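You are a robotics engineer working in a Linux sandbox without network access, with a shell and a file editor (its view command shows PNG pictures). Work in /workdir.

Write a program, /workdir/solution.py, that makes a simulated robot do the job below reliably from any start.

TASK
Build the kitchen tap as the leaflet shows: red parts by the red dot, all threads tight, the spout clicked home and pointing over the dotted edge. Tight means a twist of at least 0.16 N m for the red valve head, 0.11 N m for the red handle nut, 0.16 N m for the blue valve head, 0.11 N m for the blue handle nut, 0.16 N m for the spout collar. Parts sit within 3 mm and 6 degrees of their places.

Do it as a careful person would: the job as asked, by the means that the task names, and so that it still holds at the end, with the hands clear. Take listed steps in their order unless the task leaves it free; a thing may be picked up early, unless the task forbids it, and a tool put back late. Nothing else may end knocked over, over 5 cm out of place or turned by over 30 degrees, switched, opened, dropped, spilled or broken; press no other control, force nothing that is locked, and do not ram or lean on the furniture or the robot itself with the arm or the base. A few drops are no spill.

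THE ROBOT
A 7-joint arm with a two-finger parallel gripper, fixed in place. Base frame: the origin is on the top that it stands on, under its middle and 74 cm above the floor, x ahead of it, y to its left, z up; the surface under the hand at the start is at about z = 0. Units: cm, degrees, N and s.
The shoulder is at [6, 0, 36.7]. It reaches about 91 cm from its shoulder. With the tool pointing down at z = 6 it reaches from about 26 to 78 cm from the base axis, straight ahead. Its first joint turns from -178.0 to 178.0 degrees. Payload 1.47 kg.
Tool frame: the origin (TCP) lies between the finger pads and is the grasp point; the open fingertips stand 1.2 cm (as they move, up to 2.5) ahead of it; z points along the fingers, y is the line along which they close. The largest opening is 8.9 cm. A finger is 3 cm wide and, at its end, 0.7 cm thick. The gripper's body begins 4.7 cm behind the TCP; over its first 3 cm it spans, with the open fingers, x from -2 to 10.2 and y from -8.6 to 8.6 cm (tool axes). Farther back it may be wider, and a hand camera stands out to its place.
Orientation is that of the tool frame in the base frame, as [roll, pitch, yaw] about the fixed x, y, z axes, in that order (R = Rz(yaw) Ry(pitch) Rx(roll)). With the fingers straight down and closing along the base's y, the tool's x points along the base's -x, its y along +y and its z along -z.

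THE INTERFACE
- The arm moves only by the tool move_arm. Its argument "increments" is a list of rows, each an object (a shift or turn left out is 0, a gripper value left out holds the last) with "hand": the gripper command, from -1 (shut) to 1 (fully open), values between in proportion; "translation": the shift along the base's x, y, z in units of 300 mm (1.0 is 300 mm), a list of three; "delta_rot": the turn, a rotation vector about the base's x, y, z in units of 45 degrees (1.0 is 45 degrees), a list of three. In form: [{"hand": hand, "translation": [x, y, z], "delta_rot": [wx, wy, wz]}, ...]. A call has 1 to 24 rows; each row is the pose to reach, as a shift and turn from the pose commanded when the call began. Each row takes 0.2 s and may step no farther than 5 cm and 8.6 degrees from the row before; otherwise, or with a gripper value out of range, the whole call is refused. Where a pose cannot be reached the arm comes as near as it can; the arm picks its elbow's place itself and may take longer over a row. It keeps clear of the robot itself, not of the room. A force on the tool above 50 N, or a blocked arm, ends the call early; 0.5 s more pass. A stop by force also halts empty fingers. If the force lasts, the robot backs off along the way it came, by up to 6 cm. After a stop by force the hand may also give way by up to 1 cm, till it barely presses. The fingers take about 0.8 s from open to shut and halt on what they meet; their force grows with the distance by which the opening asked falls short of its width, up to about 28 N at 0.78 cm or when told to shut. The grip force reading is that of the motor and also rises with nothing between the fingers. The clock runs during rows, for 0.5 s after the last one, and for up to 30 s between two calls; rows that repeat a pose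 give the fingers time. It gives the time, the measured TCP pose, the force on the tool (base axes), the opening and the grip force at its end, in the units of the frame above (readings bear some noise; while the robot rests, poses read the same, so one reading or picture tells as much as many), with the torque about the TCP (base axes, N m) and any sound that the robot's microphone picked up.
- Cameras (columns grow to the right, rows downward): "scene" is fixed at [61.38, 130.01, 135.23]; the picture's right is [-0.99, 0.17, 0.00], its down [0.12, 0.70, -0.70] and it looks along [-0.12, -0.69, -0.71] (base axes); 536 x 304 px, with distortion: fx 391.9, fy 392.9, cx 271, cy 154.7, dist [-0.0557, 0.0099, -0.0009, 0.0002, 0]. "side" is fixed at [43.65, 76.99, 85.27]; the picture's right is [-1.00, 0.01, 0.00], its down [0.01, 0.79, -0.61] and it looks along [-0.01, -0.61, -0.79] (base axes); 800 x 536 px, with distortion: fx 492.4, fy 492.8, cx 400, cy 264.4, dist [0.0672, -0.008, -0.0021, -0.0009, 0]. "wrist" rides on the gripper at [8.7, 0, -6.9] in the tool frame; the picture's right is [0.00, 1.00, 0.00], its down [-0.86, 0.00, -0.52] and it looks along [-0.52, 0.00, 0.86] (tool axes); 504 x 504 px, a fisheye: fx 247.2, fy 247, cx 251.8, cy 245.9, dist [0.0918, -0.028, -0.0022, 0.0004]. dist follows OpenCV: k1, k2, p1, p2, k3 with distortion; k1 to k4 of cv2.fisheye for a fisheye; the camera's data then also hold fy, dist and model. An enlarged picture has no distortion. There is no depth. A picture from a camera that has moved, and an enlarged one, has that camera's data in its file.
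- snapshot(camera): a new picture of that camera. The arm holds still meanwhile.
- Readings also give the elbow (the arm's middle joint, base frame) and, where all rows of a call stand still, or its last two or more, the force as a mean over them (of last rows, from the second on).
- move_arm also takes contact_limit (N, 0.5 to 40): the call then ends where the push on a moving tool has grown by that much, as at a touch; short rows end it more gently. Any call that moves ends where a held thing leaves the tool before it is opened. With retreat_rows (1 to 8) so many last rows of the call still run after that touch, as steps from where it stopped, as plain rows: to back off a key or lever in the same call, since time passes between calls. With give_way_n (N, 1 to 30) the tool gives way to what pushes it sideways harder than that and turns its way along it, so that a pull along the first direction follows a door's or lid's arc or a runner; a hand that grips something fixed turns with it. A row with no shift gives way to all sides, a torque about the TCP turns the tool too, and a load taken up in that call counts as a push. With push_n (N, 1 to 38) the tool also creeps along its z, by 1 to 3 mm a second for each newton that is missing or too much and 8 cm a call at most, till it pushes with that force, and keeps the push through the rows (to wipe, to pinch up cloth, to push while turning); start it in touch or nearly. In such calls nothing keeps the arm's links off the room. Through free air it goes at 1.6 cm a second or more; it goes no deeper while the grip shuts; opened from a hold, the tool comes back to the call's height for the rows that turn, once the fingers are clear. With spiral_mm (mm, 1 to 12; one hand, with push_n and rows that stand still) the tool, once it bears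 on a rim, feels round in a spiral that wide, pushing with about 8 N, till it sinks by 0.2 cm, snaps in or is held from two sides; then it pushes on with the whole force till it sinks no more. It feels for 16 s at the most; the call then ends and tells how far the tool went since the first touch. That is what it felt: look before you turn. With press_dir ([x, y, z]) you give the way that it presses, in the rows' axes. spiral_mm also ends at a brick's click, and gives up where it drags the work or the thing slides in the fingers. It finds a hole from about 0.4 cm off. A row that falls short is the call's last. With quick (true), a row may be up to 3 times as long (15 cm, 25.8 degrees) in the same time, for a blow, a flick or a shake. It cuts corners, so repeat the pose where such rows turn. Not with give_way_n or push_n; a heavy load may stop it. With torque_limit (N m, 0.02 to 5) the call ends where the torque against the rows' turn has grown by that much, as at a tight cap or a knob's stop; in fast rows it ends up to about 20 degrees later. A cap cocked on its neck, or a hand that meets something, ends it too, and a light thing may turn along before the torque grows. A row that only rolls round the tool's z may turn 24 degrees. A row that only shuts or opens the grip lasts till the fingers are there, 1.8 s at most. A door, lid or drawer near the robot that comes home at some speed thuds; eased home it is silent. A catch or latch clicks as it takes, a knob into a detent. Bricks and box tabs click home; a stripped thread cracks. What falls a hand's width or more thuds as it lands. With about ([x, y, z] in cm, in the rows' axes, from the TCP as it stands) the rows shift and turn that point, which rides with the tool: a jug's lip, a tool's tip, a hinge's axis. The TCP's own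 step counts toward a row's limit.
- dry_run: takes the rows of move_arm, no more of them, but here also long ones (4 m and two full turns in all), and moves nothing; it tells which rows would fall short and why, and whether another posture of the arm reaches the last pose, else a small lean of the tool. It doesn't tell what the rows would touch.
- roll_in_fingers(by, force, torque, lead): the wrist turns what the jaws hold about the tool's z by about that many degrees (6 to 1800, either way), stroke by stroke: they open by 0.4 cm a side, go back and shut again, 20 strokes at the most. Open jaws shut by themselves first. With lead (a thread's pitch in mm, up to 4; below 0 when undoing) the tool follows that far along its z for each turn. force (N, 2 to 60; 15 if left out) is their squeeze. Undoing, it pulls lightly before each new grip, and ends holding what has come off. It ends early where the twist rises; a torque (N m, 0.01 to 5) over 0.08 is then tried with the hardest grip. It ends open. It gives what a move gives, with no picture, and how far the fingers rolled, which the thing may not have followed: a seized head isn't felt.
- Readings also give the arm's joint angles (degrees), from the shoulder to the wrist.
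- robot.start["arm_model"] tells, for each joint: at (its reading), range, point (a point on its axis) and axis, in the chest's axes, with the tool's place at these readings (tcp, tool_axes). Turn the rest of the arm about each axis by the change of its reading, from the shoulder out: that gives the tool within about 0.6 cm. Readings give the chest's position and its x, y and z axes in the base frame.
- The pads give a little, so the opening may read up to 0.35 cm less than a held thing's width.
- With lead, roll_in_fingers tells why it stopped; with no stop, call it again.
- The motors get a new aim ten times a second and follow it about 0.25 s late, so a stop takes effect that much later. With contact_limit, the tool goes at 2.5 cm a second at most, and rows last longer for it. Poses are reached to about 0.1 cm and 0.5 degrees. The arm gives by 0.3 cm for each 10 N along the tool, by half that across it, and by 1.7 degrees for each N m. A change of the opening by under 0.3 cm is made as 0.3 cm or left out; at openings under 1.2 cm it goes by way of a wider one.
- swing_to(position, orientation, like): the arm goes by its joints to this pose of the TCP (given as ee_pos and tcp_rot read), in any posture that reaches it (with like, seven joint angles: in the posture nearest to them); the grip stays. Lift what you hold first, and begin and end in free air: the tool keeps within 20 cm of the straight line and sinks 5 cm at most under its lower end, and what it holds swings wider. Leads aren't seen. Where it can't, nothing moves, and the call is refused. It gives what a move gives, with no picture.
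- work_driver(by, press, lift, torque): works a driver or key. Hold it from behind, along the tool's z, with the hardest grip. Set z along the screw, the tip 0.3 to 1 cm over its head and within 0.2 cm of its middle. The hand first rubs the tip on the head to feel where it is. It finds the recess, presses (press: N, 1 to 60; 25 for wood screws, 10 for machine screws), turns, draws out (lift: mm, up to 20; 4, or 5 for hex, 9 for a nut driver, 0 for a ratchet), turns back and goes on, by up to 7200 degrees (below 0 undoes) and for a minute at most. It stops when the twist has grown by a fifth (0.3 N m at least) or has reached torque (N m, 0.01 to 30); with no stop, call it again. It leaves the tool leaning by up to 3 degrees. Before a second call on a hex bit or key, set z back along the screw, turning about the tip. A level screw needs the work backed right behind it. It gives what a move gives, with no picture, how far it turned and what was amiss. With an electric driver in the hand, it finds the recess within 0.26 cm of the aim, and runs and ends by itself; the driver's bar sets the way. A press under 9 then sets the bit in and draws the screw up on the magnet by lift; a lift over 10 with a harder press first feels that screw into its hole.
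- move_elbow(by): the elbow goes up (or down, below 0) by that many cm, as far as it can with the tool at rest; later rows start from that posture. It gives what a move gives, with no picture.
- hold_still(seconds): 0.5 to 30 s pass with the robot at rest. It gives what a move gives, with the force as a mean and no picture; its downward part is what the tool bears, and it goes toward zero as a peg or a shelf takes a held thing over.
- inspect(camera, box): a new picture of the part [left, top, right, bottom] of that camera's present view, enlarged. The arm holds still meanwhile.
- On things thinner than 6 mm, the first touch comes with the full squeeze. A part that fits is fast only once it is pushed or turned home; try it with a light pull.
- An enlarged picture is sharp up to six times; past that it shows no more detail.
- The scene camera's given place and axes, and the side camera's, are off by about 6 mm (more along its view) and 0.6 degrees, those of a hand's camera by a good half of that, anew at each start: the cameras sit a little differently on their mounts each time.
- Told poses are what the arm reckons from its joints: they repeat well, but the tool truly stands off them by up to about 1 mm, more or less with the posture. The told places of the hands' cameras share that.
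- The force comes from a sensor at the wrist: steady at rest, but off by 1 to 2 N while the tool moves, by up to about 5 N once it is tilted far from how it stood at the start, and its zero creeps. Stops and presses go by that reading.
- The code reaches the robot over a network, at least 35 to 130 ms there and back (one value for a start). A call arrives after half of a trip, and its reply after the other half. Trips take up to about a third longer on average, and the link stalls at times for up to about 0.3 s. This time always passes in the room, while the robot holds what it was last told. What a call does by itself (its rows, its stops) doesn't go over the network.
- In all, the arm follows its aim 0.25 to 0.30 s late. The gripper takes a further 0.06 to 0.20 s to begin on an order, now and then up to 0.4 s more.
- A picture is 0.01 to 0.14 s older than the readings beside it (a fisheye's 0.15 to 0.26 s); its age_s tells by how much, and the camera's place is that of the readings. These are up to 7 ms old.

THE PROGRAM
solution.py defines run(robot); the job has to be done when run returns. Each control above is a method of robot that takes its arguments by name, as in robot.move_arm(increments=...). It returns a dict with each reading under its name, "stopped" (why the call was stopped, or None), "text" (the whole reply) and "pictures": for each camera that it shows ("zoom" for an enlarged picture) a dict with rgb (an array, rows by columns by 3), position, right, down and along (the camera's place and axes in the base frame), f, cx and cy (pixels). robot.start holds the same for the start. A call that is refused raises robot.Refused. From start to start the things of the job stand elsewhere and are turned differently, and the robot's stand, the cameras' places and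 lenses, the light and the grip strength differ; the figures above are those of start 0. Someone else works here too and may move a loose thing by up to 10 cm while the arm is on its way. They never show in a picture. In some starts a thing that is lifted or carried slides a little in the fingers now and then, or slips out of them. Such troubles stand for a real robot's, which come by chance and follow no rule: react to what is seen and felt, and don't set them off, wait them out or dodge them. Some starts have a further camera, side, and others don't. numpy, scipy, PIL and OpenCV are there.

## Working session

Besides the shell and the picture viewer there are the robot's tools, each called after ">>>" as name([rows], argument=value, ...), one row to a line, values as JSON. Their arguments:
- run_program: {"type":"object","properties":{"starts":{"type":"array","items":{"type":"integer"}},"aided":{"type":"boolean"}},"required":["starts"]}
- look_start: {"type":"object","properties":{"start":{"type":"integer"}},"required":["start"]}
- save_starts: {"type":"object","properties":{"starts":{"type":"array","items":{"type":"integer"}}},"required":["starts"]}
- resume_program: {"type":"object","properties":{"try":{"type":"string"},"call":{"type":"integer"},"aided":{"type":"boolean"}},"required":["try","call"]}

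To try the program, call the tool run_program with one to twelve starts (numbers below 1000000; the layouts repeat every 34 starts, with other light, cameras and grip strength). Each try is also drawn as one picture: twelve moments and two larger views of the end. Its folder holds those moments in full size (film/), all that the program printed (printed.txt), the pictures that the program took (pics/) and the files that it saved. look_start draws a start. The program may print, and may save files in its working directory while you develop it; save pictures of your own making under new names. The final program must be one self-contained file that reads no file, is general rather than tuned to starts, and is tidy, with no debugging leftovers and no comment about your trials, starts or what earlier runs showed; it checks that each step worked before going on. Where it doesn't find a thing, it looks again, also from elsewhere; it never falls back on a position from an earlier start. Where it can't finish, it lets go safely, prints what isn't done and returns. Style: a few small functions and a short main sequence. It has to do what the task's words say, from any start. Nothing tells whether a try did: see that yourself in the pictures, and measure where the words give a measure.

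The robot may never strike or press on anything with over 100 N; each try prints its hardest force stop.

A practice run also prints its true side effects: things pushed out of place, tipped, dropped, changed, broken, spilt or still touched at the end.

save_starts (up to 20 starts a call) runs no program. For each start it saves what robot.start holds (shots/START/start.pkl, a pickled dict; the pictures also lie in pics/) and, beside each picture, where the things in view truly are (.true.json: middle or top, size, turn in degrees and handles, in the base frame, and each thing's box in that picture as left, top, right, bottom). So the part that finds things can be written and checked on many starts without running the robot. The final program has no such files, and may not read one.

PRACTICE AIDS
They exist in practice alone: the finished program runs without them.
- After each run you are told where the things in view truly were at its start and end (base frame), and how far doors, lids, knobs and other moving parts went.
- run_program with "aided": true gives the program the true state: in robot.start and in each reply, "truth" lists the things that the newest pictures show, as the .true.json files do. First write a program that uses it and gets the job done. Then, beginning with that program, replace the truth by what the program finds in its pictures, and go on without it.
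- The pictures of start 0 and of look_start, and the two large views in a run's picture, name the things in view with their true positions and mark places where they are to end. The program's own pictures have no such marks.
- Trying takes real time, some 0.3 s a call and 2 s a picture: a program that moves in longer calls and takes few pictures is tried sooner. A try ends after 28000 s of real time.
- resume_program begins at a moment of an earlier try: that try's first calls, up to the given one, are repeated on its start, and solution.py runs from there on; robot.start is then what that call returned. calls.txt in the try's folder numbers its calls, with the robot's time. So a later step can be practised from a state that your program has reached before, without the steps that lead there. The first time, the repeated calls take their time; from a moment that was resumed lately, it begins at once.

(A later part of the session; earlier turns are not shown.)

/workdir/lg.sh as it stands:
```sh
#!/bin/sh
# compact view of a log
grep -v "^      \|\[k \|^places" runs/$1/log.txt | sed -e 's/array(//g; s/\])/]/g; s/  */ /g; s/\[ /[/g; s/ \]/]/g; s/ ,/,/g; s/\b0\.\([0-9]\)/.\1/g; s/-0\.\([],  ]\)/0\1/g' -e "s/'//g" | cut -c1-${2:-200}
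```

```bash
cd /workdir && ./lg.sh 027_start77 200 | grep -v "swing from" | awk '/^== shroud/{p=1} /^== handle/{p=0} p' | cut -c1-220 | head -60; grep "^places" runs/027_start77/log.txt | cut -c1-1200
```

```text
== shroud -1 clock 1081.5 real 1599
 examined shroud [-18.54 -9.68 2.78] [(shroud, .59, 0, .25), (shroud, .27, 9, .25), (handle, .11, 176, 1.86)]
 bedded .22 [-.01 0. 0] .59 .59
 last look [30.47 -28.71 2.75] moved [.01 -.01 0.] .62 .63 hold [0. 0. 1.65] tool [37.71 -49.56 4.39 .05 -.22 4.56] True
 gripped 4.08 27.6 off [0 -.02 .04] F [-.1 -.1 .1]
 in hand ([.01, -.01, -.07], [0, 0, 0], .63) ([-.06, 0, -.03], [0, -1., 0.], .59) 
 peck [0. 0.] height 5.83 off [-.02 .06] F [.1 -.1 -.3]
 felt shroud 5.78 off [.05 -.08] open 1.48
== shroud 1 clock 1161.0 real 1702
 examined shroud [-28.19 -.37 4.03] []
 examined shroud [-12.71 -2.96 6.69] [(shroud, .15, 91, 5.35), (shroud, .19, 91, 5.11)]
 examined shroud [11.33 -3.12 2.09] []
 examined shroud [-22.95 16.09 3.16] [(shroud, .12, 92, .45)]
 examined shroud [41.15 15.94 2.01] [(shroud, .18, 100, 1.07), (shroud, .15, 91, 2.1)]
 examined shroud [-14.49 -3.08 7.01] [(shroud, .13, 99, 3.53), (shroud, .08, 84, 5.61)]
 examined shroud [-12.16 -2.14 1.99] [(shroud, .23, 93, .45), (blue nut, .07, 175, 1.97), (red nut, .07, 175, 1.97)]
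 examined shroud [-17.8 -2.11 1.52] []
 examined shroud [-23.62 .73 4.07] [(shroud, .65, 0, .25), (shroud, .65, 0, .25), (handle, .13, 5, 1.95), (handle, .11, 9, 2.34)]
 bedded .2 [0 0. 0.] .65 .65
 last look [19.71 -24.62 3.98] moved [.01 0. .01] .61 .61 hold [0. 0. 1.65] tool [28.18 -60.91 5.63 .1 -.09 .91] True
 gripped 4.0 27.4 off [-.04 0 .04] F [-.1 -.1 0.]
 in hand ([.05, .04, -.01], [0, 0, 0], .67) ([0, .03, .02], [0., -1., 0], .62) 
 peck [0. 0.] height 5.83 off [.03 .05] F [-.1 0. -.6]
 felt shroud 5.79 off [0. -.03] open 1.52
places 41 [('spout', [-38.3, -1.2, 14.6], 2, 0.5), ('rosette', [48.4, -4.7, 0.5], 4, 0.53), ('shroud', [-18.5, -9.7, 2.8], 4, 0.48), ('rosette', [10.8, 16.0, 0.5], 2, 0.47), ('rosette', [47.0, 5.1, 0.5], 4, 0.47), ('gasket', [29.7, 15.2, 2.2], 2, 0.6), ('plunger', [27.7, 11.5, 3.0], 0, 0.52), ('collar', [-47.2, -1.5, 1.0], 1, 0.52), ('gasket', [37.2, 15.2, 2.2], 3, 0.58), ('plunger', [32.5, 9.0, 3.0], 0, 0.51), ('gasket', [22.2, 15.2, 2.2], 1, 0.55), ('red head', [40.0, 5.1, 2.3], 105, 0.35), ('shroud', [-28.2, -0.4, 4.0], 1, 0.35), ('blue nut', [-28.1, 14.9, 2.1], 28, 0.48), ('red nut', [-33.7, -1.3, 2.0], 3, 0.42), ('handle', [-21.2, 7.2, 1.9], 2, 0.42), ('blue head', [20.6, 7.2, 4.5], 0, 0.29), ('handle', [-30.2, 7.1, 1.9], 5, 0.36)]
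places 17 [('spout', [-38.3, -1.2, 14.6], 2, 0.5), ('red nut', [-33.7, -1.3, 2.0], 1, 0.47), ('blue nut', [-28.1, 14.8, 2.1], 27, 0.46), ('handle', [-21.2, 7.1, 2.0], 7, 0.44), ('shroud', [41.1, 15.9, 2.0], 97, 0.29), ('handle', [-30.1, 7.2, 1.9], 5, 0.37)]
places 17 [('spout', [-38.3, -1.2, 14.6], 2, 0.5), ('shroud', [-23.6, 0.7, 4.1], 2, 0.39), ('handle', [-21.2, 7.1, 1.9], 5, 0.45), ('blue nut', [-28.2, 14.8, 2.1], 26, 0.43), ('red nut', [-33.8, -1.3, 2.1], 12, 0.41), ('handle', [-30.2, 7.1, 1.9], 5, 0.32)]
```

```bash
cd /workdir && cat > s48.py <<'EOF'
import glob,re,sys,collections
n=collections.Counter()
for f in sorted(glob.glob('runs/0[12]*/log.txt')):
    if f[5:8] not in ('018','019','020','022','027'): continue
    part='';g=''
    for l in open(f):
        l=re.sub(r' +',' ',l.replace('array(','').replace('])',']'))
        if l.startswith('=='): part=l.split('clock')[0][3:]
        if 'gripped' in l: g=l.strip(); n[part.rsplit(' ',2)[0]]+=1
        if 'SLID' in l: print(f[5:16],part,'|',g[8:],'|',l.strip()[8:-5].replace('0.','.'))
print(n)
EOF
./py s48.py | cut -c1-210
```

```text
018_start36 gasket 1  | 2.92 17.6 off [ 0.01 -0. -0.21] F [ 0.1 0.4 -0.5] | ([-. , -.04, -.02], [-., -4., -.], .4) ([-.33, -.05, .19], [-1., -2., -.], .5)
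018_start39 collar 0  | 3.6 28.1 off [-0.01 -0.07 0.09] F [-0.9 0.2 -0.5] | ([-.06, .01, -.07], [-., -., -.], .2) ([-.3 , .01, .08], [-., 1., -.], .71)
018_start39 red head 1  | 3.19 28.4 off [0.01 0.04 0.06] F [-0.6 0.1 0.3] | ([.03, .03, .04], [., 1., 1.], .31) ([-.07, .02, -.11], [., 5., 1.], .4)
018_start46 gasket 0  | 2.91 18.2 off [-0.01 -0.01 -0.22] F [0.1 0. 0.1] | ([-.01, -.03, -.07], [ ., 1., -.], .04) ([-.33, -.08, -.34], [-., 2., .], .46)
018_start59 blue head -1  | 3.17 28.1 off [0.01 0.02 0.04] F [-0.4 0.2 0.5] | ([-.06, -.01, .07], [ ., 1., -.], .23) ([-.35, -.02, .49], [-., 3., .], .33)
019_start38 collar 0  | 3.67 27.4 off [ 0. 0.03 -0. ] F [-0.2 -0.4 0. ] | ([-.06, .04, .03], [-., ., .], .34) ([-.05, .01, .21], [ ., 6., -.], .45)
019_start41 blue head -1  | 2.73 28.1 off [-0. -0.03 0.01] F [0. 0.3 0.3] | ([. , .01, .06], [., ., .], .05) ([.36, .06, 1.65], [ 1., -4., .], .25)
019_start45 gasket -1  | 3.05 18.2 off [-0.03 0. -0.21] F [-0.4 0.1 5.3] | ([. , .01, .04], [ ., ., -.], .11) ([-.67, .01, .56], [-., 27., .], .29)
019_start54 gasket -1  | 2.91 16.6 off [ 0.02 -0.02 0. ] F [-1.9 0.4 3.3] | ([-.02, -.01, -.01], [-., 2., .], .42) ([-.04, -.01, -.09], [-1., -3., .], .54)
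019_start54 gasket -1  | 3.0 18.4 off [ 0.04 -0.01 0.01] F [-1.7 1.1 2.8] | ([-.04, .02, .12], [ ., -2., .], .44) ([-.14, .03, .01], [ ., -2., .], .56)
019_start54 gasket 0  | 3.05 19.0 off [ 0.02 0.01 -0.04] F [-1.7 0.8 3.3] | ([-.02, .03, .11], [ ., -1., .], .4) ([-.06, .03, -.08], [ ., ., -.], .57)
019_start59 blue nut -1  | 2.23 27.6 off [0.02 0.01 0.02] F [0.3 0.3 1.3] | ([ .03, -.03, .06], [-., ., -.], .19) ([.1 , . , .34], [., 8., .], .54)
020_start44 collar 0  | 3.56 27.3 off [-0.03 -0.04 0.01] F [ 0.4 -0.4 0. ] | ([-.01, .01, .05], [-., -2., -.], .13) ([ .02, -.08, .48], [ ., -1., .], .58)
020_start54 gasket -1  | 3.05 16.2 off [-0.04 0.03 -0.16] F [-2.8 0.2 5.1] | ([ .01, -.02, .04], [ ., 1., -.], .12) ([.01, .02, .42], [-., 5., .], .39)
020_start54 gasket -1  | 2.91 16.2 off [ 0.12 -0.03 0.04] F [-1.2 1.3 3.1] | ([-.04, . , .12], [ ., -1., .], .44) ([-.13, .01, . ], [ ., -1., -.], .59)
020_start54 gasket 0  | 3.05 17.7 off [ 0.03 -0.03 0.06] F [-1.7 0.9 3.8] | ([-.01, -.01, .06], [ ., -2., .], .39) ([-.05, -.01, -.12], [ ., -1., -.], .57)
022_start60 gasket 0  | 2.93 18.7 off [ 0.01 0.01 -0.18] F [ 0.1 -0.6 0.3] | ([-.01, .06, -.07], [ ., 1., -.], .22) ([-.97, -.04, .61], [ ., -6., .], .37)
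027_start71 plunger -1  | 0.61 19.8 off [ 0.01 -0.03 -0.03] F [ 0.1 -0.4 -0.3] | ([-.05, .01, .04], [ ., -1., -.], .3) ([-.87, -.01, 1.68], [-., 6., .], .4)
027_start71 gasket -1  | 2.92 20.2 off [ 0.03 -0.02 -0.11] F [-0.1 -0.6 -0.5] | ([.02, . , .01], [-., -3., -.], .12) ([-.14, .04, -.33], [ ., -1., .], .54)
027_start76 gasket -1  | 2.93 17.9 off [-0.02 -0.04 -0.22] F [ 0.3 0.7 -0.1] | ([-. , -.02, -.09], [ ., -1., .], .13) ([-.23, -.04, -.38], [-., -1., .], .6)
027_start77 rosette -1  | 5.47 27.9 off [-0.03 -0.02 -0.03] F [-0.2 0.3 0.2] | ([-.1 , .02, .12], [-., -., -.], .3) ([-.14, .02, .35], [-., 4., -.], .57)
027_start77 handle -1  | 4.47 27.2 off [ 0.04 -0.01 0.05] F [-0.3 -0.1 -0.1] | ([-.02, -.01, -.02], [-., ., .], .2) ([-.18, .05, -.03], [ ., ., -.], .54)
027_start77 red nut 1  | 2.25 28.3 off [ 0.08 -0.06 -0.05] F [ 0.2 -0.5 2.1] | ([ .07, .03, -.08], [ ., -., .], .42) ([ .42, .02, -.33], [ ., -., .], .61)
027_start83 gasket 1  | 2.92 18.0 off [ 0.03 -0. -0.19] F [ 0.2 -0.2 0.1] | ([ .01, -.01, .05], [ ., -2., .], .09) ([-.18, -.07, -.14], [ ., 4., -.], .51)
027_start83 collar 0  | 3.6 27.8 off [ 0.01 0. -0. ] F [ 0.4 -0.2 -0.2] | ([ .01, .01, -.06], [-., 1., .], .17) ([ .05, -.07, .17], [-., -., .], .65)
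027_start84 gasket -1  | 2.92 16.7 off [ 0.07 0.07 -0.19] F [ 0.1 0. -0.2] | ([ .02, .04, -.02], [-., 1., .], .23) ([-.67, -.02, .12], [-., 1., .], .48)
027_start84 gasket -1  | 3.04 17.9 off [ 0.03 -0.06 -0.24] F [-2. -0.2 11.5] | ([-.01, .01, .09], [-., -1., .], .09) ([-.77, -.01, 1.02], [ ., 19., -.], .28)
027_start84 gasket 1  | 2.92 15.9 off [ 0.06 -0.03 -0.12] F [-2.1 1.1 8.8] | ([-.02, .04, .02], [-., -4., -.], .4) ([-.3 , .05, .21], [-., -1., -.], .58)
027_start90 collar 0  | 3.56 26.3 off [ 0.01 0. -0.03] F [-0.1 0.4 0.6] | ([ .01, -.01, .07], [., ., .], .19) ([ .08, -.05, .29], [-., -1., -.], .67)
027_start90 red head 1  | 3.04 25.8 off [-0.04 0.04 0.09] F [0.4 0.5 1.3] | ([-.11, -.02, -.07], [ ., -1., .], .31) ([-.23, -.02, -. ], [ 1., -2., .], .48)
Counter({'gasket': 125, 'rosette': 106, 'plunger': 64, 'collar': 59, 'red head': 47, 'shroud': 45, 'handle': 38, 'blue head': 36, 'blue nut': 35, 'spout': 28, 'red nut': 23})
```

```bash
cd /workdir && ./lg.sh 027_start71 200 | awk '/^== plunger -1/{p=1} /^== plunger 1/{p=0} p' ; grep -A14 "^== plunger -1" runs/027_start71/log.txt | grep "\[k"; tail -12 runs/027_start84/log.txt | cut -c1-250; for s in 69 74 77 78 82 83 84 90; do echo "## $s"; ./lg.sh 027_start$s 200 | grep -v "^ swing\|^ examined\|^ bedded\|^ last look\|^ gripped\|^ in hand\|^ set down\|^ socket seen\|^==\|^ felt\|^ rolled\|^tap\|^sheets\|^spout\|peck \[0. 0.\]\|^TROUBLE the arm did not get above" | cut -c1-190 | head -24; done
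```

```text
== plunger -1 clock 314.1 real 648
 examined plunger [25.04 11.35 2.98] [(plunger, .64, 0, .14)]
 bedded .47 [0 .01 -.01] .64 .63
 last look [46.58 17.03 3.17] moved [0 -.03 .08] .62 .63 hold [0 0. 3.28] tool [44.01 22.74 6.45 .24 .03 7.27] True
 gripped .61 19.8 off [.01 -.03 -.03] F [.1 -.4 -.3]
 in hand ([-.05, .01, .04], [0., -1., 0], .3) ([-.87, -.01, 1.68], [0, 6., 0.], .4) SLID
 peck [0. 0.] height 6.67 off [.11 -.06] F [-.5 .5 7.]
 felt plunger 5.93 off [.01 -.02] open .0
   [k 13 ]
   [k 14 ]
   [k 15 ]
  rolled -0.24 3.43 [ 1.2  0.3 -0.9] [-54.3, 161.6] fingers rolled: 1080.0 strokes: 7
  rolled -0.38 3.43 [ 1.2 -0.2 -0.9] [-56.1, 160.9] fingers rolled: 1080.0 strokes: 7
  rolled -0.42 3.43 [ 1.  -0.1 -1.7] [-29.4, 19.9] fingers rolled: 10.0 strokes: 2 stopped: the twist at the wrist rose to the torque asked for
  felt blue nut 13.04 off [-0.01 -0.01] open 0.0
== red nut 1 clock 2081.9 real 2648
  swing from [-25.2  -1.8 -30.5 109.9  -1.   71.7   5.3] to [-65.32  25.     0.    75.1    0.    79.9    0.  ] room 20.1 22.03
  examined red nut [-34.02  -3.23   1.93] [('red nut', 0.49, 0, 0.14), ('red nut', 0.35, 30, 0.61)]
   [k 125 ]
  bedded 0.54 [-0.    0.   -0.01] 0.49 0.5
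  last look [ 35.31 -64.01   2.02] moved [0.   0.01 0.02] 0.51 0.54 hold [-0.03  0.03  2.27] tool [ 70.36 -65.4    4.29  10.41 -28.15  20.44] False
   [k 126 ]
TROUBLE the fingers met something on their way to the red nut [-82.8, 55.8, 18.0, 95.2, 0.2, 3.7, -31.3]
## 69
 dry [72.6, 3.1, 8.9, 164.8, -44.4, -3.6, 33.5] [43. 83. 4. -13. -22. 3.] row 1, 2 (row 1: the arm cant take that pose from this posture; short by 1.1 cm and .0 degrees; another posture of t
 dry [72.6, 3.1, 8.9, 164.8, -44.4, -3.6, 33.5] [43. 83. 4. -13. -22. 3.] row 1, 2 (row 1: the arm cant take that pose from this posture; short by 1.1 cm and .0 degrees; another posture of t
 peck [.11 0.] height 12.98 off [.11 .06] F [-3.5 -1.1 7.8]
 peck [-.09 .06] height 12.89 off [-.07 .01] F [-1.6 -2.3 5.4]
 peck [.03 -.1] height 12.99 off [.11 -.03] F [-1. -1.7 7.4]
 peck [.03 .1] height 12.97 off [.04 .15] F [-.9 -2.6 7.5]
 peck [-.09 -.06] height 11.47 off [-.14 -.04] F [.1 .2 -.7]
 dry [-54.1, -19.2, -11.8, 173.8, -6.0, 40.4, 3.8] [23. -9. 4. 2. 22. -6.] row 13, 14 (row 13: the arm would meet the robots body; short by 4.6 cm and .0 degrees; another posture of the arm 
 spout in hand [-.03 .05 .02] .84
 push [32.21 20. 5.93] [-3.6 .9 14.] 
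 push [32.19 20.04 5.85] [-6.7 -.8 18.4] heard: snap
 pulled -.05 [4.2 1.1 -5.9]
 spout points .79 [-.01 .09 .02] .39 .52
## 74
 short stopped in row 6: the held thing left the tool; the commanded pose is now the measured one heard: thud
TROUBLE the arm did not get there [47.1, 34.1, 12.7, 105.0, -11.2, 42.1, 9.8]
 short stopped in row 4: the held thing left the tool; the commanded pose is now the measured one 
TROUBLE the arm did not get there [59.0, 46.1, 19.0, 85.8, -17.6, 51.3, 8.4]
TROUBLE the blue nut is no longer where it was [-13.8, -5.9, 15.8, 176.9, 9.6, 9.1, -7.7]
 spout in hand [-.05 0 .03] .85
 push [32.24 20.1 5.89] [-3.8 -1.8 15.5] 
 push [32.23 20.02 5.81] [-7.5 -5.9 20.6] heard: snap
 pulled .0 [4.3 2.3 -6.5]
 spout points .58 [.01 .09 -.06] .44 .54
## 77
## 78
TROUBLE the fingers did not close on the collar [-1.6, 16.5, 1.7, 168.6, 1.2, -5.0, -1.1]
## 82
 spout in hand [-.24 .14 .14] .72
 push [33.41 -12.16 5.91] [-1.7 1.3 12.5] 
 push [33.45 -12.18 5.91] [-2. 1.9 15.1] 
 push [33.38 -12.16 5.82] [-8.1 2.4 20.1] heard: snap
 pulled -.02 [3.5 -1.9 -5.5]
 spout points .12 [-.01 -.01 -.05] .34 .41
## 83
 spout in hand [.29 0 -.17] .84
 push [32.32 20.15 5.96] [-2.9 -.8 14.8] 
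 push [32.4 20.19 5.86] [-4.9 -2.3 18.8] heard: snap
 pulled -.09 [4.4 1.4 -5.4]
 spout points 1.03 [-.04 .08 -.02] .63 .45
## 84
TROUBLE no room
TROUBLE no room
TROUBLE the hand does not get at the gasket [30.9, -17.0, -17.6, 172.3, -8.8, 39.5, -33.6]
 touched short by [0. -.06 -.09] [.1 .2 -.4]
TROUBLE no room
 touched short by [.08 -.02 -.16] [.9 .5 .1]
TROUBLE no room
TROUBLE no room
TROUBLE no room
TROUBLE the hand does not get at the gasket [-21.0, -16.4, -2.0, 176.9, -1.9, 19.6, 41.4]
TROUBLE no room
TROUBLE the hand does not get at the gasket [-21.7, -16.4, -1.2, 176.9, -.1, 19.5, 40.0]
TROUBLE the gasket has slid in the fingers [-21.2, 2.2, -17.2, 157.0, 1.9, 19.9, 4.8]
 touched short by [.06 -.04 -.11] [.4 1. -.5]
TROUBLE the fingers met something on their way to the red nut [-82.8, 55.8, 18.0, 95.2, .2, 3.7, -31.3]
## 90
TROUBLE the collar is no longer where it was [-40.2, 7.1, -15.5, 160.4, 26.7, 35.2, 9.3]
 dry [98.9, 52.0, -23.6, 136.8, 9.6, -45.1, 31.1] [54. 71. 6. -46. -16. 109.] row 19, 20, 21, 22, 23, 24 (row 19: joint 7 at its end (1 is at the shoulder); short by .2 cm and 8.0 degrees; a
 dry [98.9, 52.0, -23.6, 136.8, 9.6, -45.1, 31.1] [53. 68. 38. 0 0. -17.] row 17 (row 17: joint 6 at its end (1 is at the shoulder); short by .0 cm and 3.0 degrees; another posture of the ar
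 dry [98.9, 52.0, -23.6, 136.8, 9.6, -45.1, 31.1] [53. 68. 38. 0 0. -17.] row 22, 23, 24 (row 22: joint 6 at its end (1 is at the shoulder); short by 1.7 cm and .0 degrees; another posture o
 hop refused 70 [90.92 5.48 -13.1 110.69 29.92 39.6 -80.37]
 hop refused 35.0 [111.01 -1.61 -26.2 128.55 59.86 4.6 -70.74]
 spout in hand [.03 .05 -.02] .86
 push [32.31 30.06 5.91] [-2.4 .7 16.1] 
 push [32.28 30.09 5.81] [-4.8 -1.5 19.4] heard: snap
 pulled -.02 [5.2 1.4 -9.7]
 spout points 1.72 [.02 .24 -.02] 1.22 .38
```

```bash
cd /workdir; wc -l src/*; cat build.sh; cat src/p5*
```

```text
   136 src/p1_geometry.py
   328 src/p2_shapes.py
   196 src/p3_vision.py
   421 src/p4_finding.py
   325 src/p5_arm.py
   179 src/p6_looking.py
   212 src/p7_planning.py
   432 src/p8_handling.py
  2229 total
#!/bin/sh
# build.sh: development build; build.sh final: without the debug lines
cd /workdir && cat src/p*.py > tap.py
if [ "$1" = final ]; then grep -v '#D$' tap.py > solution.py; else cp tap.py solution.py; fi


# ---------------------------------------------------------------- the arm and the room it needs

FOOT, SHOULDER_JOINT = X * 6, np.array([6, 0, 36.7])
UPPER_ARM, FOREARM = 29.8, 35.1
DOWN = turn(X, 180)
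WIDEST = 8.9
HANDY, HIGH = 38, 38  # a reach at which the arm turns freely, and a height above everything on the table


def fingertip(opening):
    """How far the fingertips stand ahead of the TCP."""
    return np.sqrt(5.5 ** 2 - ((opening - 1.9) / 2) ** 2) - 2.98


def hand_balls(opening):
    """Balls that fill the fingers, the hand and the wrist, with a margin that grows towards the wrist."""
    pad, tip = opening / 2, fingertip(opening)
    half = np.vstack([
        grid(np.linspace(-1.5, 1.5, 7), [pad + 0.05], [tip], [0.01]), grid([-1.5, 0, 1.5], [pad + 0.7], [tip], [0.01]),
        grid([-0.85, 0.85], [pad + 0.65], [tip - 0.8], [0.65]),
        grid([-0.8, 0.8], [pad + 0.95], [tip - 1.8, tip - 3], [1]),
        grid([-0.5, 0.5], [pad + 1.7], [tip - 4.4], [1.5]),
        grid([0], [pad + 2.4], [-3.9], [1.9]), grid([0], [pad / 2 + 4.4], [-6.5], [2.4]),
        grid([-0.3, 2], [1.2, 3.7], [-6.7], [2.1]), grid([0.8], [2.5], [-9, -12], [3.6]),
        grid([-4.9], [1.2], [-9.5, -11.7], [2.5]), grid([6], [0.5], [-7.8, -10.5], [2]),
        grid([9.3], [0.5], [-7.8], [2.2]), grid([0], [0], [-16, -21], [6]), grid([0], [0], [-30], [10])])
    return np.vstack([half, (half * [1, -1, 1, 1])[half[:, 1] > 0]])


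def polar(pose):
    """Reach, bearing and height from the arm's foot, the tool's lean (two figures) and its twist."""
    out = place_of(pose) - FOOT
    own = turn(Z, -heading(out)) @ pose @ DOWN
    lean = unit(np.cross(Z, axis_of(own))) * tilt_of(own)[..., None]
    twist = heading((turn(-lean) @ own)[..., :3, 0])
    return np.stack([norm(out[..., :2]), heading(out), out[..., 2], lean[..., 0], lean[..., 1], twist], -1)


def from_polar(rows):
    reach, bearing, height, _, _, twist = rows.T
    out = shift(np.outer(reach, X) + np.outer(height, Z))
    return shift(FOOT) @ turn(Z, bearing) @ out @ turn(rows[:, 3:] * [1, 1, 0]) @ turn(Z, twist) @ DOWN


def high_pose(reach, bearing, twist):
    return from_polar(np.array([[reach, bearing, HIGH, 0, 0, twist]]))[0]


def usual_posture(reach, bearing, twist):
    """The joint angles at about that high pose, with the elbow up and the wrist straight."""
    shoulder, bend = 2 * (reach - 47.5), 71 + ((reach - 43) / 5.7) ** 2
    return np.array([bearing, shoulder, 0, 180 - shoulder - bend, 0, bend, -twist])


def effort(poses):
    """How awkward each pose is for the arm; infinite where it is surely out of reach."""
    axis = axis_of(poses)
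    back = place_of(poses) - 24.7 * axis - SHOULDER_JOINT
    wrist = back - 7.6 * unit(np.cross(axis, np.cross(back * FLAT, Z) * -1))
    near, span = norm(back[..., :2]), norm(wrist)
    folded = np.degrees(np.arccos(np.clip((UPPER_ARM ** 2 + span ** 2 - FOREARM ** 2) / (2 * UPPER_ARM * span), -1, 1)))
    elbow = FOOT + unit(back * FLAT) * UPPER_ARM * np.sin(np.radians(angle_between(wrist, Z) - folded))[..., None]
    _, _, _, aside, inward, twist = np.moveaxis(polar(poses), -1, 0)
    cost = (np.maximum(23 - near, 0) / 2.5) ** 2 + (np.maximum(span - 61, 0) / 2) ** 2
    cost += (twist / 130) ** 4 + (twist / 200) ** 2 + (aside / 45) ** 2 + (inward / 55) ** 2
    in_reach = (near > 17) & (span > 13.8) & (span < 65.5) & (abs(twist) < 165) & (np.hypot(aside, inward) < 66)
    return np.where(in_reach & (norm(elbow - POLE) > 12), cost, np.inf)


def line(start, end, step=4.5):
    """Poses along the straight way, without the start."""
    way, spin = place_of(end) - place_of(start), turn_between(start, end)
    count = int(max(norm(way) / step, norm(spin) / min(8, 4 * step))) + 1
    return np.array([shift(way * k / count) @ turned(start, spin * k / count) for k in range(1, count + 1)])


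def arch(start, end, height, reach=None):
    """Poses along the way up to this height, round the arm's foot (at this reach, if one is given) and down."""
    corners = np.repeat([polar(start), polar(end)], 3, 0)
    corners[1:5, 2] = np.maximum(corners[1:5, 2], height)
    corners[2:4, 0] = reach or corners[2:4, 0]
    rows = []
    for a, b in zip(corners[:-1], corners[1:]):
        out, bearing, rise, *lean, twist = b - a
        length = norm(np.array([out, rise, np.radians(bearing) * max(a[0], b[0])]))
        angle = np.hypot(norm(np.array(lean)), abs(bearing + twist)) + 0.3 * min(abs(bearing), abs(twist))
        count = int(max(length / 4, angle / 6.5) + 0.99)
        rows += [a + (b - a) * k / count for k in range(1, count + 1)] + [b] * (count > 0)
    return from_polar(np.array(rows + [corners[-1]]))


def thinned(poses, count):
    """So many of the poses, without those that lie most nearly on the way between their neighbours."""
    marks = carry(poses, np.array([Z * 0, Z * -15, X * 10])).reshape(len(poses), -1)
    kept = np.arange(len(poses))
    while len(kept) > count:
        steps = norm(np.diff(marks[kept], axis=0))
        kept = np.delete(kept, 1 + (steps[:-1] + steps[1:] - norm(marks[kept[2:]] - marks[kept[:-2]])).argmin())
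    return poses[kept]


def backed(pose, distance):
    return pose @ shift(-Z * distance)


def free_way(start, end, obstacles, balls, reach=None):
    """The lowest way that keeps clear of the obstacles, and over things that may have been moved; else None."""
    ends = gaps(obstacles, np.array([start, end]), balls).min(0)
    margin, best = np.minimum(ends - 0.1, 1.5), (1.4, None)
    heights = range(HIGH if end[2, 3] > HIGH - 0.1 else 10, 50, 3)
    for height, before, after in sorted(itertools.product(heights, (0, 6, 12), (0, 6, 12)), key=sum):
        first, last = backed(start, before), backed(end, after)
        middle = arch(first, last, height, reach)
        way = np.concatenate([line(start, first)[:before], middle, line(last, end)[:after]])
        corners = np.concatenate([[start], way])
        between = shift(np.diff(place_of(corners), axis=0) / 2) @ corners[:-1]
        low = (carry(middle, balls[:, :3])[..., 2] - balls[:, 3]).min(1) < 8
        aside = [norm((place_of(middle) - place_of(pose))[:, :2]) > 3 for pose in (first, last)]
        lack = (margin - gaps(obstacles, np.concatenate([way, between]), balls)).max() + (low & aside[0] & aside[1]).any()
        lack += 0.7 * np.isinf(effort(middle)).any()
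        if lack <= 0:
            return way
        best = min(best, (lack, way), key=lambda option: option[0])
    return best[1]


def free_ways(start, end, obstacles, balls):
    """The direct way, then one that turns at a handy reach."""
    for reach in (None, HANDY):
        way = free_way(start, end, obstacles, balls, reach)
        if way is not None:
            yield way


class Arm:
    """The robot's controls in terms of poses. What it holds is kept as a thing in the tool's frame."""

    def __init__(self, robot):
        self.robot, self.asked, self.mount, self.held = robot, WIDEST, np.eye(4), None
        self.note(robot.start)
        self.aim, self.first = self.pose, (self.pose, self.joints)
        self.lens = robot.start["pictures"]["wrist"]
        self.camera = inverse(self.pose) @ View(self.lens, 1, self.mount).pose

    def note(self, reply):
        self.reply, self.opening, self.force = reply, reply["opening"], np.array(reply["force"])
        self.pose = shift(reply["ee_pos"])
        self.pose[:3, :3] = Rotation.from_euler("xyz", reply["tcp_rot"], degrees=True).as_matrix()
        self.joints = np.array(reply["joint angles"])

    def rows(self, poses):
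        """The poses as increments; their turns go on past half a circle."""
        rows, before = [], np.zeros(3)
        for pose in poses:
            spin = turn_between(self.aim, pose)
            before = min(spin, spin - 360 * unit(spin), key=lambda option: norm(option - before))
            rows.append({"hand": float(np.clip(2 * self.asked / WIDEST - 1, -1, 1)), "delta_rot": (before / 45).tolist(),
                         "translation": ((place_of(pose) - place_of(self.aim)) / 30).tolist()})
        return rows

    def follow(self, poses, **limits):
        """Moves through the poses; tells whether the arm got through them."""
        for first in range(0, len(poses), 24):
            part = poses[first:first + 24]
            self.note(self.robot.move_arm(increments=self.rows(part), **limits))
            short = self.reply["stopped"] or "out of reach" in self.reply["text"]
            self.aim = self.pose if short else part[-1]
            if short:
                say('    short', self.reply['stopped'], extra(self.reply)) if not limits else 0  #D
                return False
        return True

    def can_follow(self, way):
        """Whether a dry run gets along these poses."""
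        try:
            reply = self.robot.dry_run(increments=self.rows(thinned(np.concatenate([[self.aim], way]), 25)[1:]))
        except self.robot.Refused:
            say('    dry refused')  #D
            return False
        say('    dry', self.reply['joint angles'], polar(way[-1]).round(), str(reply["would fall short"])[:150]) if "would fall short" in reply else 0  #D
        return "would fall short" not in reply

    def balls(self):
        return np.vstack([hand_balls(self.opening), *([self.held.hull()] if self.held else [])])

    def way_to(self, pose, obstacles):
        """A free way that a dry run bears out, or None."""
        return next(filter(self.can_follow, free_ways(self.aim, pose, obstacles, self.balls())), None)

    def go(self, pose, step=4.5, **limits):
        """Moves straight; a stop for a part that comes away from open fingers is no reason to stay."""
        arrived = self.follow(line(self.aim, pose, step), **limits)
        if not self.held and "left the tool" in (self.reply["stopped"] or ""):
            return self.follow(line(self.aim, pose, step), **limits)
        return arrived

    def feel_to(self, pose):
        """Moves slowly; tells whether it got there without a touch."""
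        return self.go(pose, 0.35, contact_limit=4)

    def travel(self, pose, obstacles, way=None):
        """Goes to the pose by the given or a free way; if there is none from here, by way of the usual posture."""
        way = self.way_to(pose, obstacles) if way is None else way
        if way is None:
            self.rise(*polar(pose)[[0, 1, 5]], obstacles)
            way = self.way_to(pose, obstacles)
        if way is None or not self.follow(way):
            self.settle()
            raise Trouble("the arm did not get there")
        if abs(self.joints[2]) > 25:
            self.note(self.robot.move_elbow(by=30))
        self.settle()

    def rise(self, reach, bearing, twist, obstacles):
        """Takes the hand above everything on the table, then by the joints to this place, in the usual posture."""
        goal = usual_posture(np.clip(reach, 32, 60), np.clip(bearing, -140, 100), np.clip(twist, -90, 90))
        self.gain_height(obstacles)
        if not (self.swing(goal, obstacles)
                or self.swing(usual_posture(HANDY + 7, self.joints[0], 0), obstacles) and self.swing(goal, obstacles)):
            raise Trouble("the arm did not get above the table")
        self.settle()

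    def is_high(self):
        balls = self.balls()
        return (carry(self.aim, balls[:, :3])[:, 2] - balls[:, 3]).min() > 25 or self.aim[2, 3] > HIGH - 1

    def gain_height(self, obstacles):
        """Goes up by a free way or, failing that, step by step whichever way the arm can."""
        reach, bearing, _, _, _, twist = polar(self.aim)
        way = None if self.is_high() else self.way_to(high_pose(np.clip(reach, HANDY, 55), bearing, twist), obstacles)
        if way is not None:
            self.follow(way)
        for _ in range(10):
            if self.is_high():
                return
            reach, bearing = polar(self.aim)[:2]
            out = turn(Z, bearing)[:3, 0] * np.clip((45 - reach) / 2, -5, 5)
            margin = np.minimum(gaps(obstacles, self.aim, self.balls()) - 0.1, 0.5)
            ways = [line(self.aim, shift(step) @ self.aim, 1.5)
                    for step in (out + Z * 5, Z * 5, -5 * axis_of(self.aim), out + Z, out * 2)]
            way = next((way for way in ways if (gaps(obstacles, way, self.balls()) > margin).all() and self.can_follow(way)), None)
            if way is None or not self.follow(way):
                return

    def pose_at(self, joints):
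        """Where the tool is at these joint angles."""
        model, pose = self.robot.start["arm_model"], self.first[0]
        for point, axis, change in list(zip(model["point"], model["axis"], joints - self.first[1]))[::-1]:
            pivot = shift(np.add(point, self.robot.start["chest position"]))
            pose = pivot @ turn(np.array(axis), change) @ inverse(pivot) @ pose
        return pose

    def swing(self, goal, obstacles):
        """Goes evenly to these joint angles if that way is free, in hops as short as need be; tells whether it did."""
        start, balls = self.joints, self.balls()
        way = np.array([self.pose_at(joints) for joints in np.linspace(start, goal, int(abs(goal - start).max() / 3) + 2)])
        room = gaps(obstacles, way, balls)
        say('  swing from', start, 'to', goal, 'room', room.min(), room[0].min()) if self.is_wound() or room.min() < 3 or self.held else 0  #D
        hop = 70 if (room > np.minimum(room[0] - 0.3, 1)).all() else 0
        while hop > 4:
            left = abs(goal - start).max()
            joints = goal if left < hop else start + (goal - start) * hop / left
            pose = self.pose_at(joints)
            try:
                self.note(self.robot.swing_to(position=place_of(pose).tolist(), like=joints.tolist(),
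                                              orientation=Rotation.from_matrix(pose[:3, :3]).as_euler("xyz", True).tolist()))
            except self.robot.Refused:
                say('    hop refused', hop, joints)  #D
                hop = min(hop, left) / 2
                continue
            self.aim, start = self.pose, joints
            say('    hop stopped', self.reply['stopped']) if self.reply['stopped'] else 0  #D
            if self.reply["stopped"] or left < hop:
                return not self.reply["stopped"]
        return False

    def trim(self, pose):
        """Takes out what is left of the way to a pose that the arm was sent to."""
        for _ in range(2):
            if norm(place_of(pose - self.pose)) > 0.04 or norm(turn_between(self.pose, pose)) > 0.3:
                self.go(pose @ inverse(self.pose) @ self.aim)

    def is_wound(self):
        """Whether the elbow hangs aside, or the wrist has turned over."""
        _, _, elbow, _, wrist, bend, _ = self.joints
        return abs(elbow) > 25 or abs(wrist) > 70 or bend < 10

    def is_holding(self):
        return self.opening > 0.2 and self.reply["grasp_force"] > 3

    def settle(self):
        self.note(self.robot.hold_still(seconds=0.5))

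    def set_opening(self, opening):
        if opening != self.asked:
            self.asked = opening
            self.follow([self.aim])

    def unwind(self):
        """Rolls the wrist back towards the middle of its range."""
        angle = -self.joints[6]
        self.follow(self.aim @ turn(Z, np.linspace(0, angle, int(abs(angle) / 20) + 2)[1:]))

    def sees(self, poses, target, within):
        """Whether, from these poses, the target lies near the picture's middle and not below the fingers."""
        camera = poses @ self.camera
        seen = np.einsum("...i,...ij", target - place_of(camera), camera[..., :3, :3])
        off = angle_between(seen, Z)
        return (off < within) & (off * unit(seen[..., :2])[..., 1] < within / 3.5)

    def look(self, target, radius):
        """An enlarged picture of a ball round the target."""
        seen = local(self.pose @ self.camera, target)
        off = np.radians(angle_between(seen, Z))
        middle = unit(seen[:2]) * off * (1 + self.lens["dist"][0] * off ** 2 + self.lens["dist"][1] * off ** 4)
        middle = middle * self.lens["f"] + [self.lens["cx"], self.lens["cy"]]
        half = max(42, self.lens["f"] * np.arctan(radius / norm(seen)))
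        size = np.array(self.lens["rgb"].shape[1::-1])
        middle = np.clip(middle, half, size - half)
        reply = self.robot.inspect(camera="wrist", box=[int(v) for v in (*(middle - half), *(middle + half))])
        balls = hand_balls(self.opening)
        hand = np.column_stack([carry(self.pose, balls[:, :3]), balls[:, 3]])[balls[:, 2] > -7]
        return View(reply["pictures"]["zoom"], norm(seen), self.mount, hand)
```

```bash
cd /workdir; cat src/p1*
```

```text
"""Builds the kitchen tap of the leaflet.

Lengths are in cm and angles in degrees. A pose is a 4 x 4 matrix in the base frame; a part's own
frame lies in its middle, with z along its axis, upward as it sits on the tap.
"""
import collections
import dataclasses
import functools
import itertools

import cv2
import numpy as np
from scipy.spatial.transform import Rotation
import sys; sys.path.insert(0, '/workdir'); from dbg import say, extra, keep, keep_views, state  #D

X, Y, Z = np.eye(3)
FLAT = X + Y
inverse = np.linalg.inv


class Trouble(Exception):
    """A step did not go as it should."""


class Lost(Trouble):
    """A step that there is no point in trying again."""


# ---------------------------------------------------------------- geometry

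def norm(v):
    return np.sqrt(np.einsum("...i,...i", v, v))


def unit(v):
    return v / (norm(v)[..., None] + 1e-12)


def wrap(angle, period=360):
    return (angle + period / 2) % period - period / 2


def heading(v):
    return np.degrees(np.arctan2(v[..., 1], v[..., 0]))


def angle_between(a, b):
    return np.degrees(np.arccos(np.clip((unit(a) * unit(b)).sum(-1), -1, 1)))


def shift(v):
    pose = np.tile(np.eye(4), np.shape(v)[:-1] + (1, 1))
    pose[..., :3, 3] = v
    return pose


def turn(axis, angle=1.0):
    vector = np.asarray(angle, float)[..., None] * axis
    pose = np.tile(np.eye(4), vector.shape[:-1] + (1, 1))
    matrices = Rotation.from_rotvec(vector.reshape(-1, 3), degrees=True).as_matrix()
    pose[..., :3, :3] = matrices.reshape(vector.shape[:-1] + (3, 3))
    return pose


def turn_between(start, end):
    """The rotation vector, in base axes, that leads from one pose to the other."""
    change = end[..., :3, :3] @ np.swapaxes(start[..., :3, :3], -1, -2)
    return Rotation.from_matrix(change).as_rotvec(degrees=True)


def place_of(pose):
    return pose[..., :3, 3]


def axis_of(pose):
    return pose[..., :3, 2]


def tilt_of(pose):
    return angle_between(axis_of(pose), Z)


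def carry(pose, points):
    """Points given in the pose's frame, in the outer frame."""
    return points @ np.swapaxes(pose[..., :3, :3], -1, -2) + pose[..., None, :3, 3]


def local(pose, points):
    return (points - pose[:3, 3]) @ pose[:3, :3]


def turned(pose, vector):
    """The pose, turned in place by a rotation vector in base axes."""
    return shift(place_of(pose)) @ turn(vector) @ shift(-place_of(pose)) @ pose


def aligned(pose, axis):
    """The pose, turned the shortest way till its z lies along the axis."""
    hinge = unit(np.cross(axis_of(pose), axis) + 1e-9 * X)
    return turned(pose, hinge * angle_between(axis_of(pose), axis))


def grid(*ranges):
    return np.stack(np.meshgrid(*ranges, indexing="ij"), -1).reshape(-1, len(ranges))


def disc(radius, step):
    line = np.arange(-round(radius / step), round(radius / step) + 1) * step
    points = grid(line, line, [0.0])
    return points[norm(points) <= radius + step / 2]


def box(pose, half, corner=0.0):
    """An obstacle; with corners rounded by its half width it is a cylinder."""
    return pose, np.array(half, float), corner


def cylinder(pose, radius, low, high):
    return box(pose @ shift(Z * (low + high) / 2), (radius, radius, (high - low) / 2), radius)


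def distances(obstacles, points, within=3.0):
    """How far the points lie from the nearest obstacle; beyond the given range it may be infinite."""
    least = np.full(points.shape[:-1], np.inf)
    for pose, half, corner in obstacles:
        near = norm(points - place_of(pose)) < norm(half) + within
        beyond = abs(local(pose, points[near])) - half
        aside = np.maximum(norm(np.maximum(beyond[:, :2] + corner, 0)) - corner, 0)
        least[near] = np.minimum(least[near], np.hypot(aside, np.maximum(beyond[:, 2], 0)))
    return least


def gaps(obstacles, poses, balls):
    """How far each ball (x, y, z, radius), riding on each pose, stays off the table and the obstacles."""
    points = carry(poses, balls[:, :3])
    return np.minimum(points[..., 2], distances(obstacles, points, balls[:, 3] + 3)) - balls[:, 3]
```

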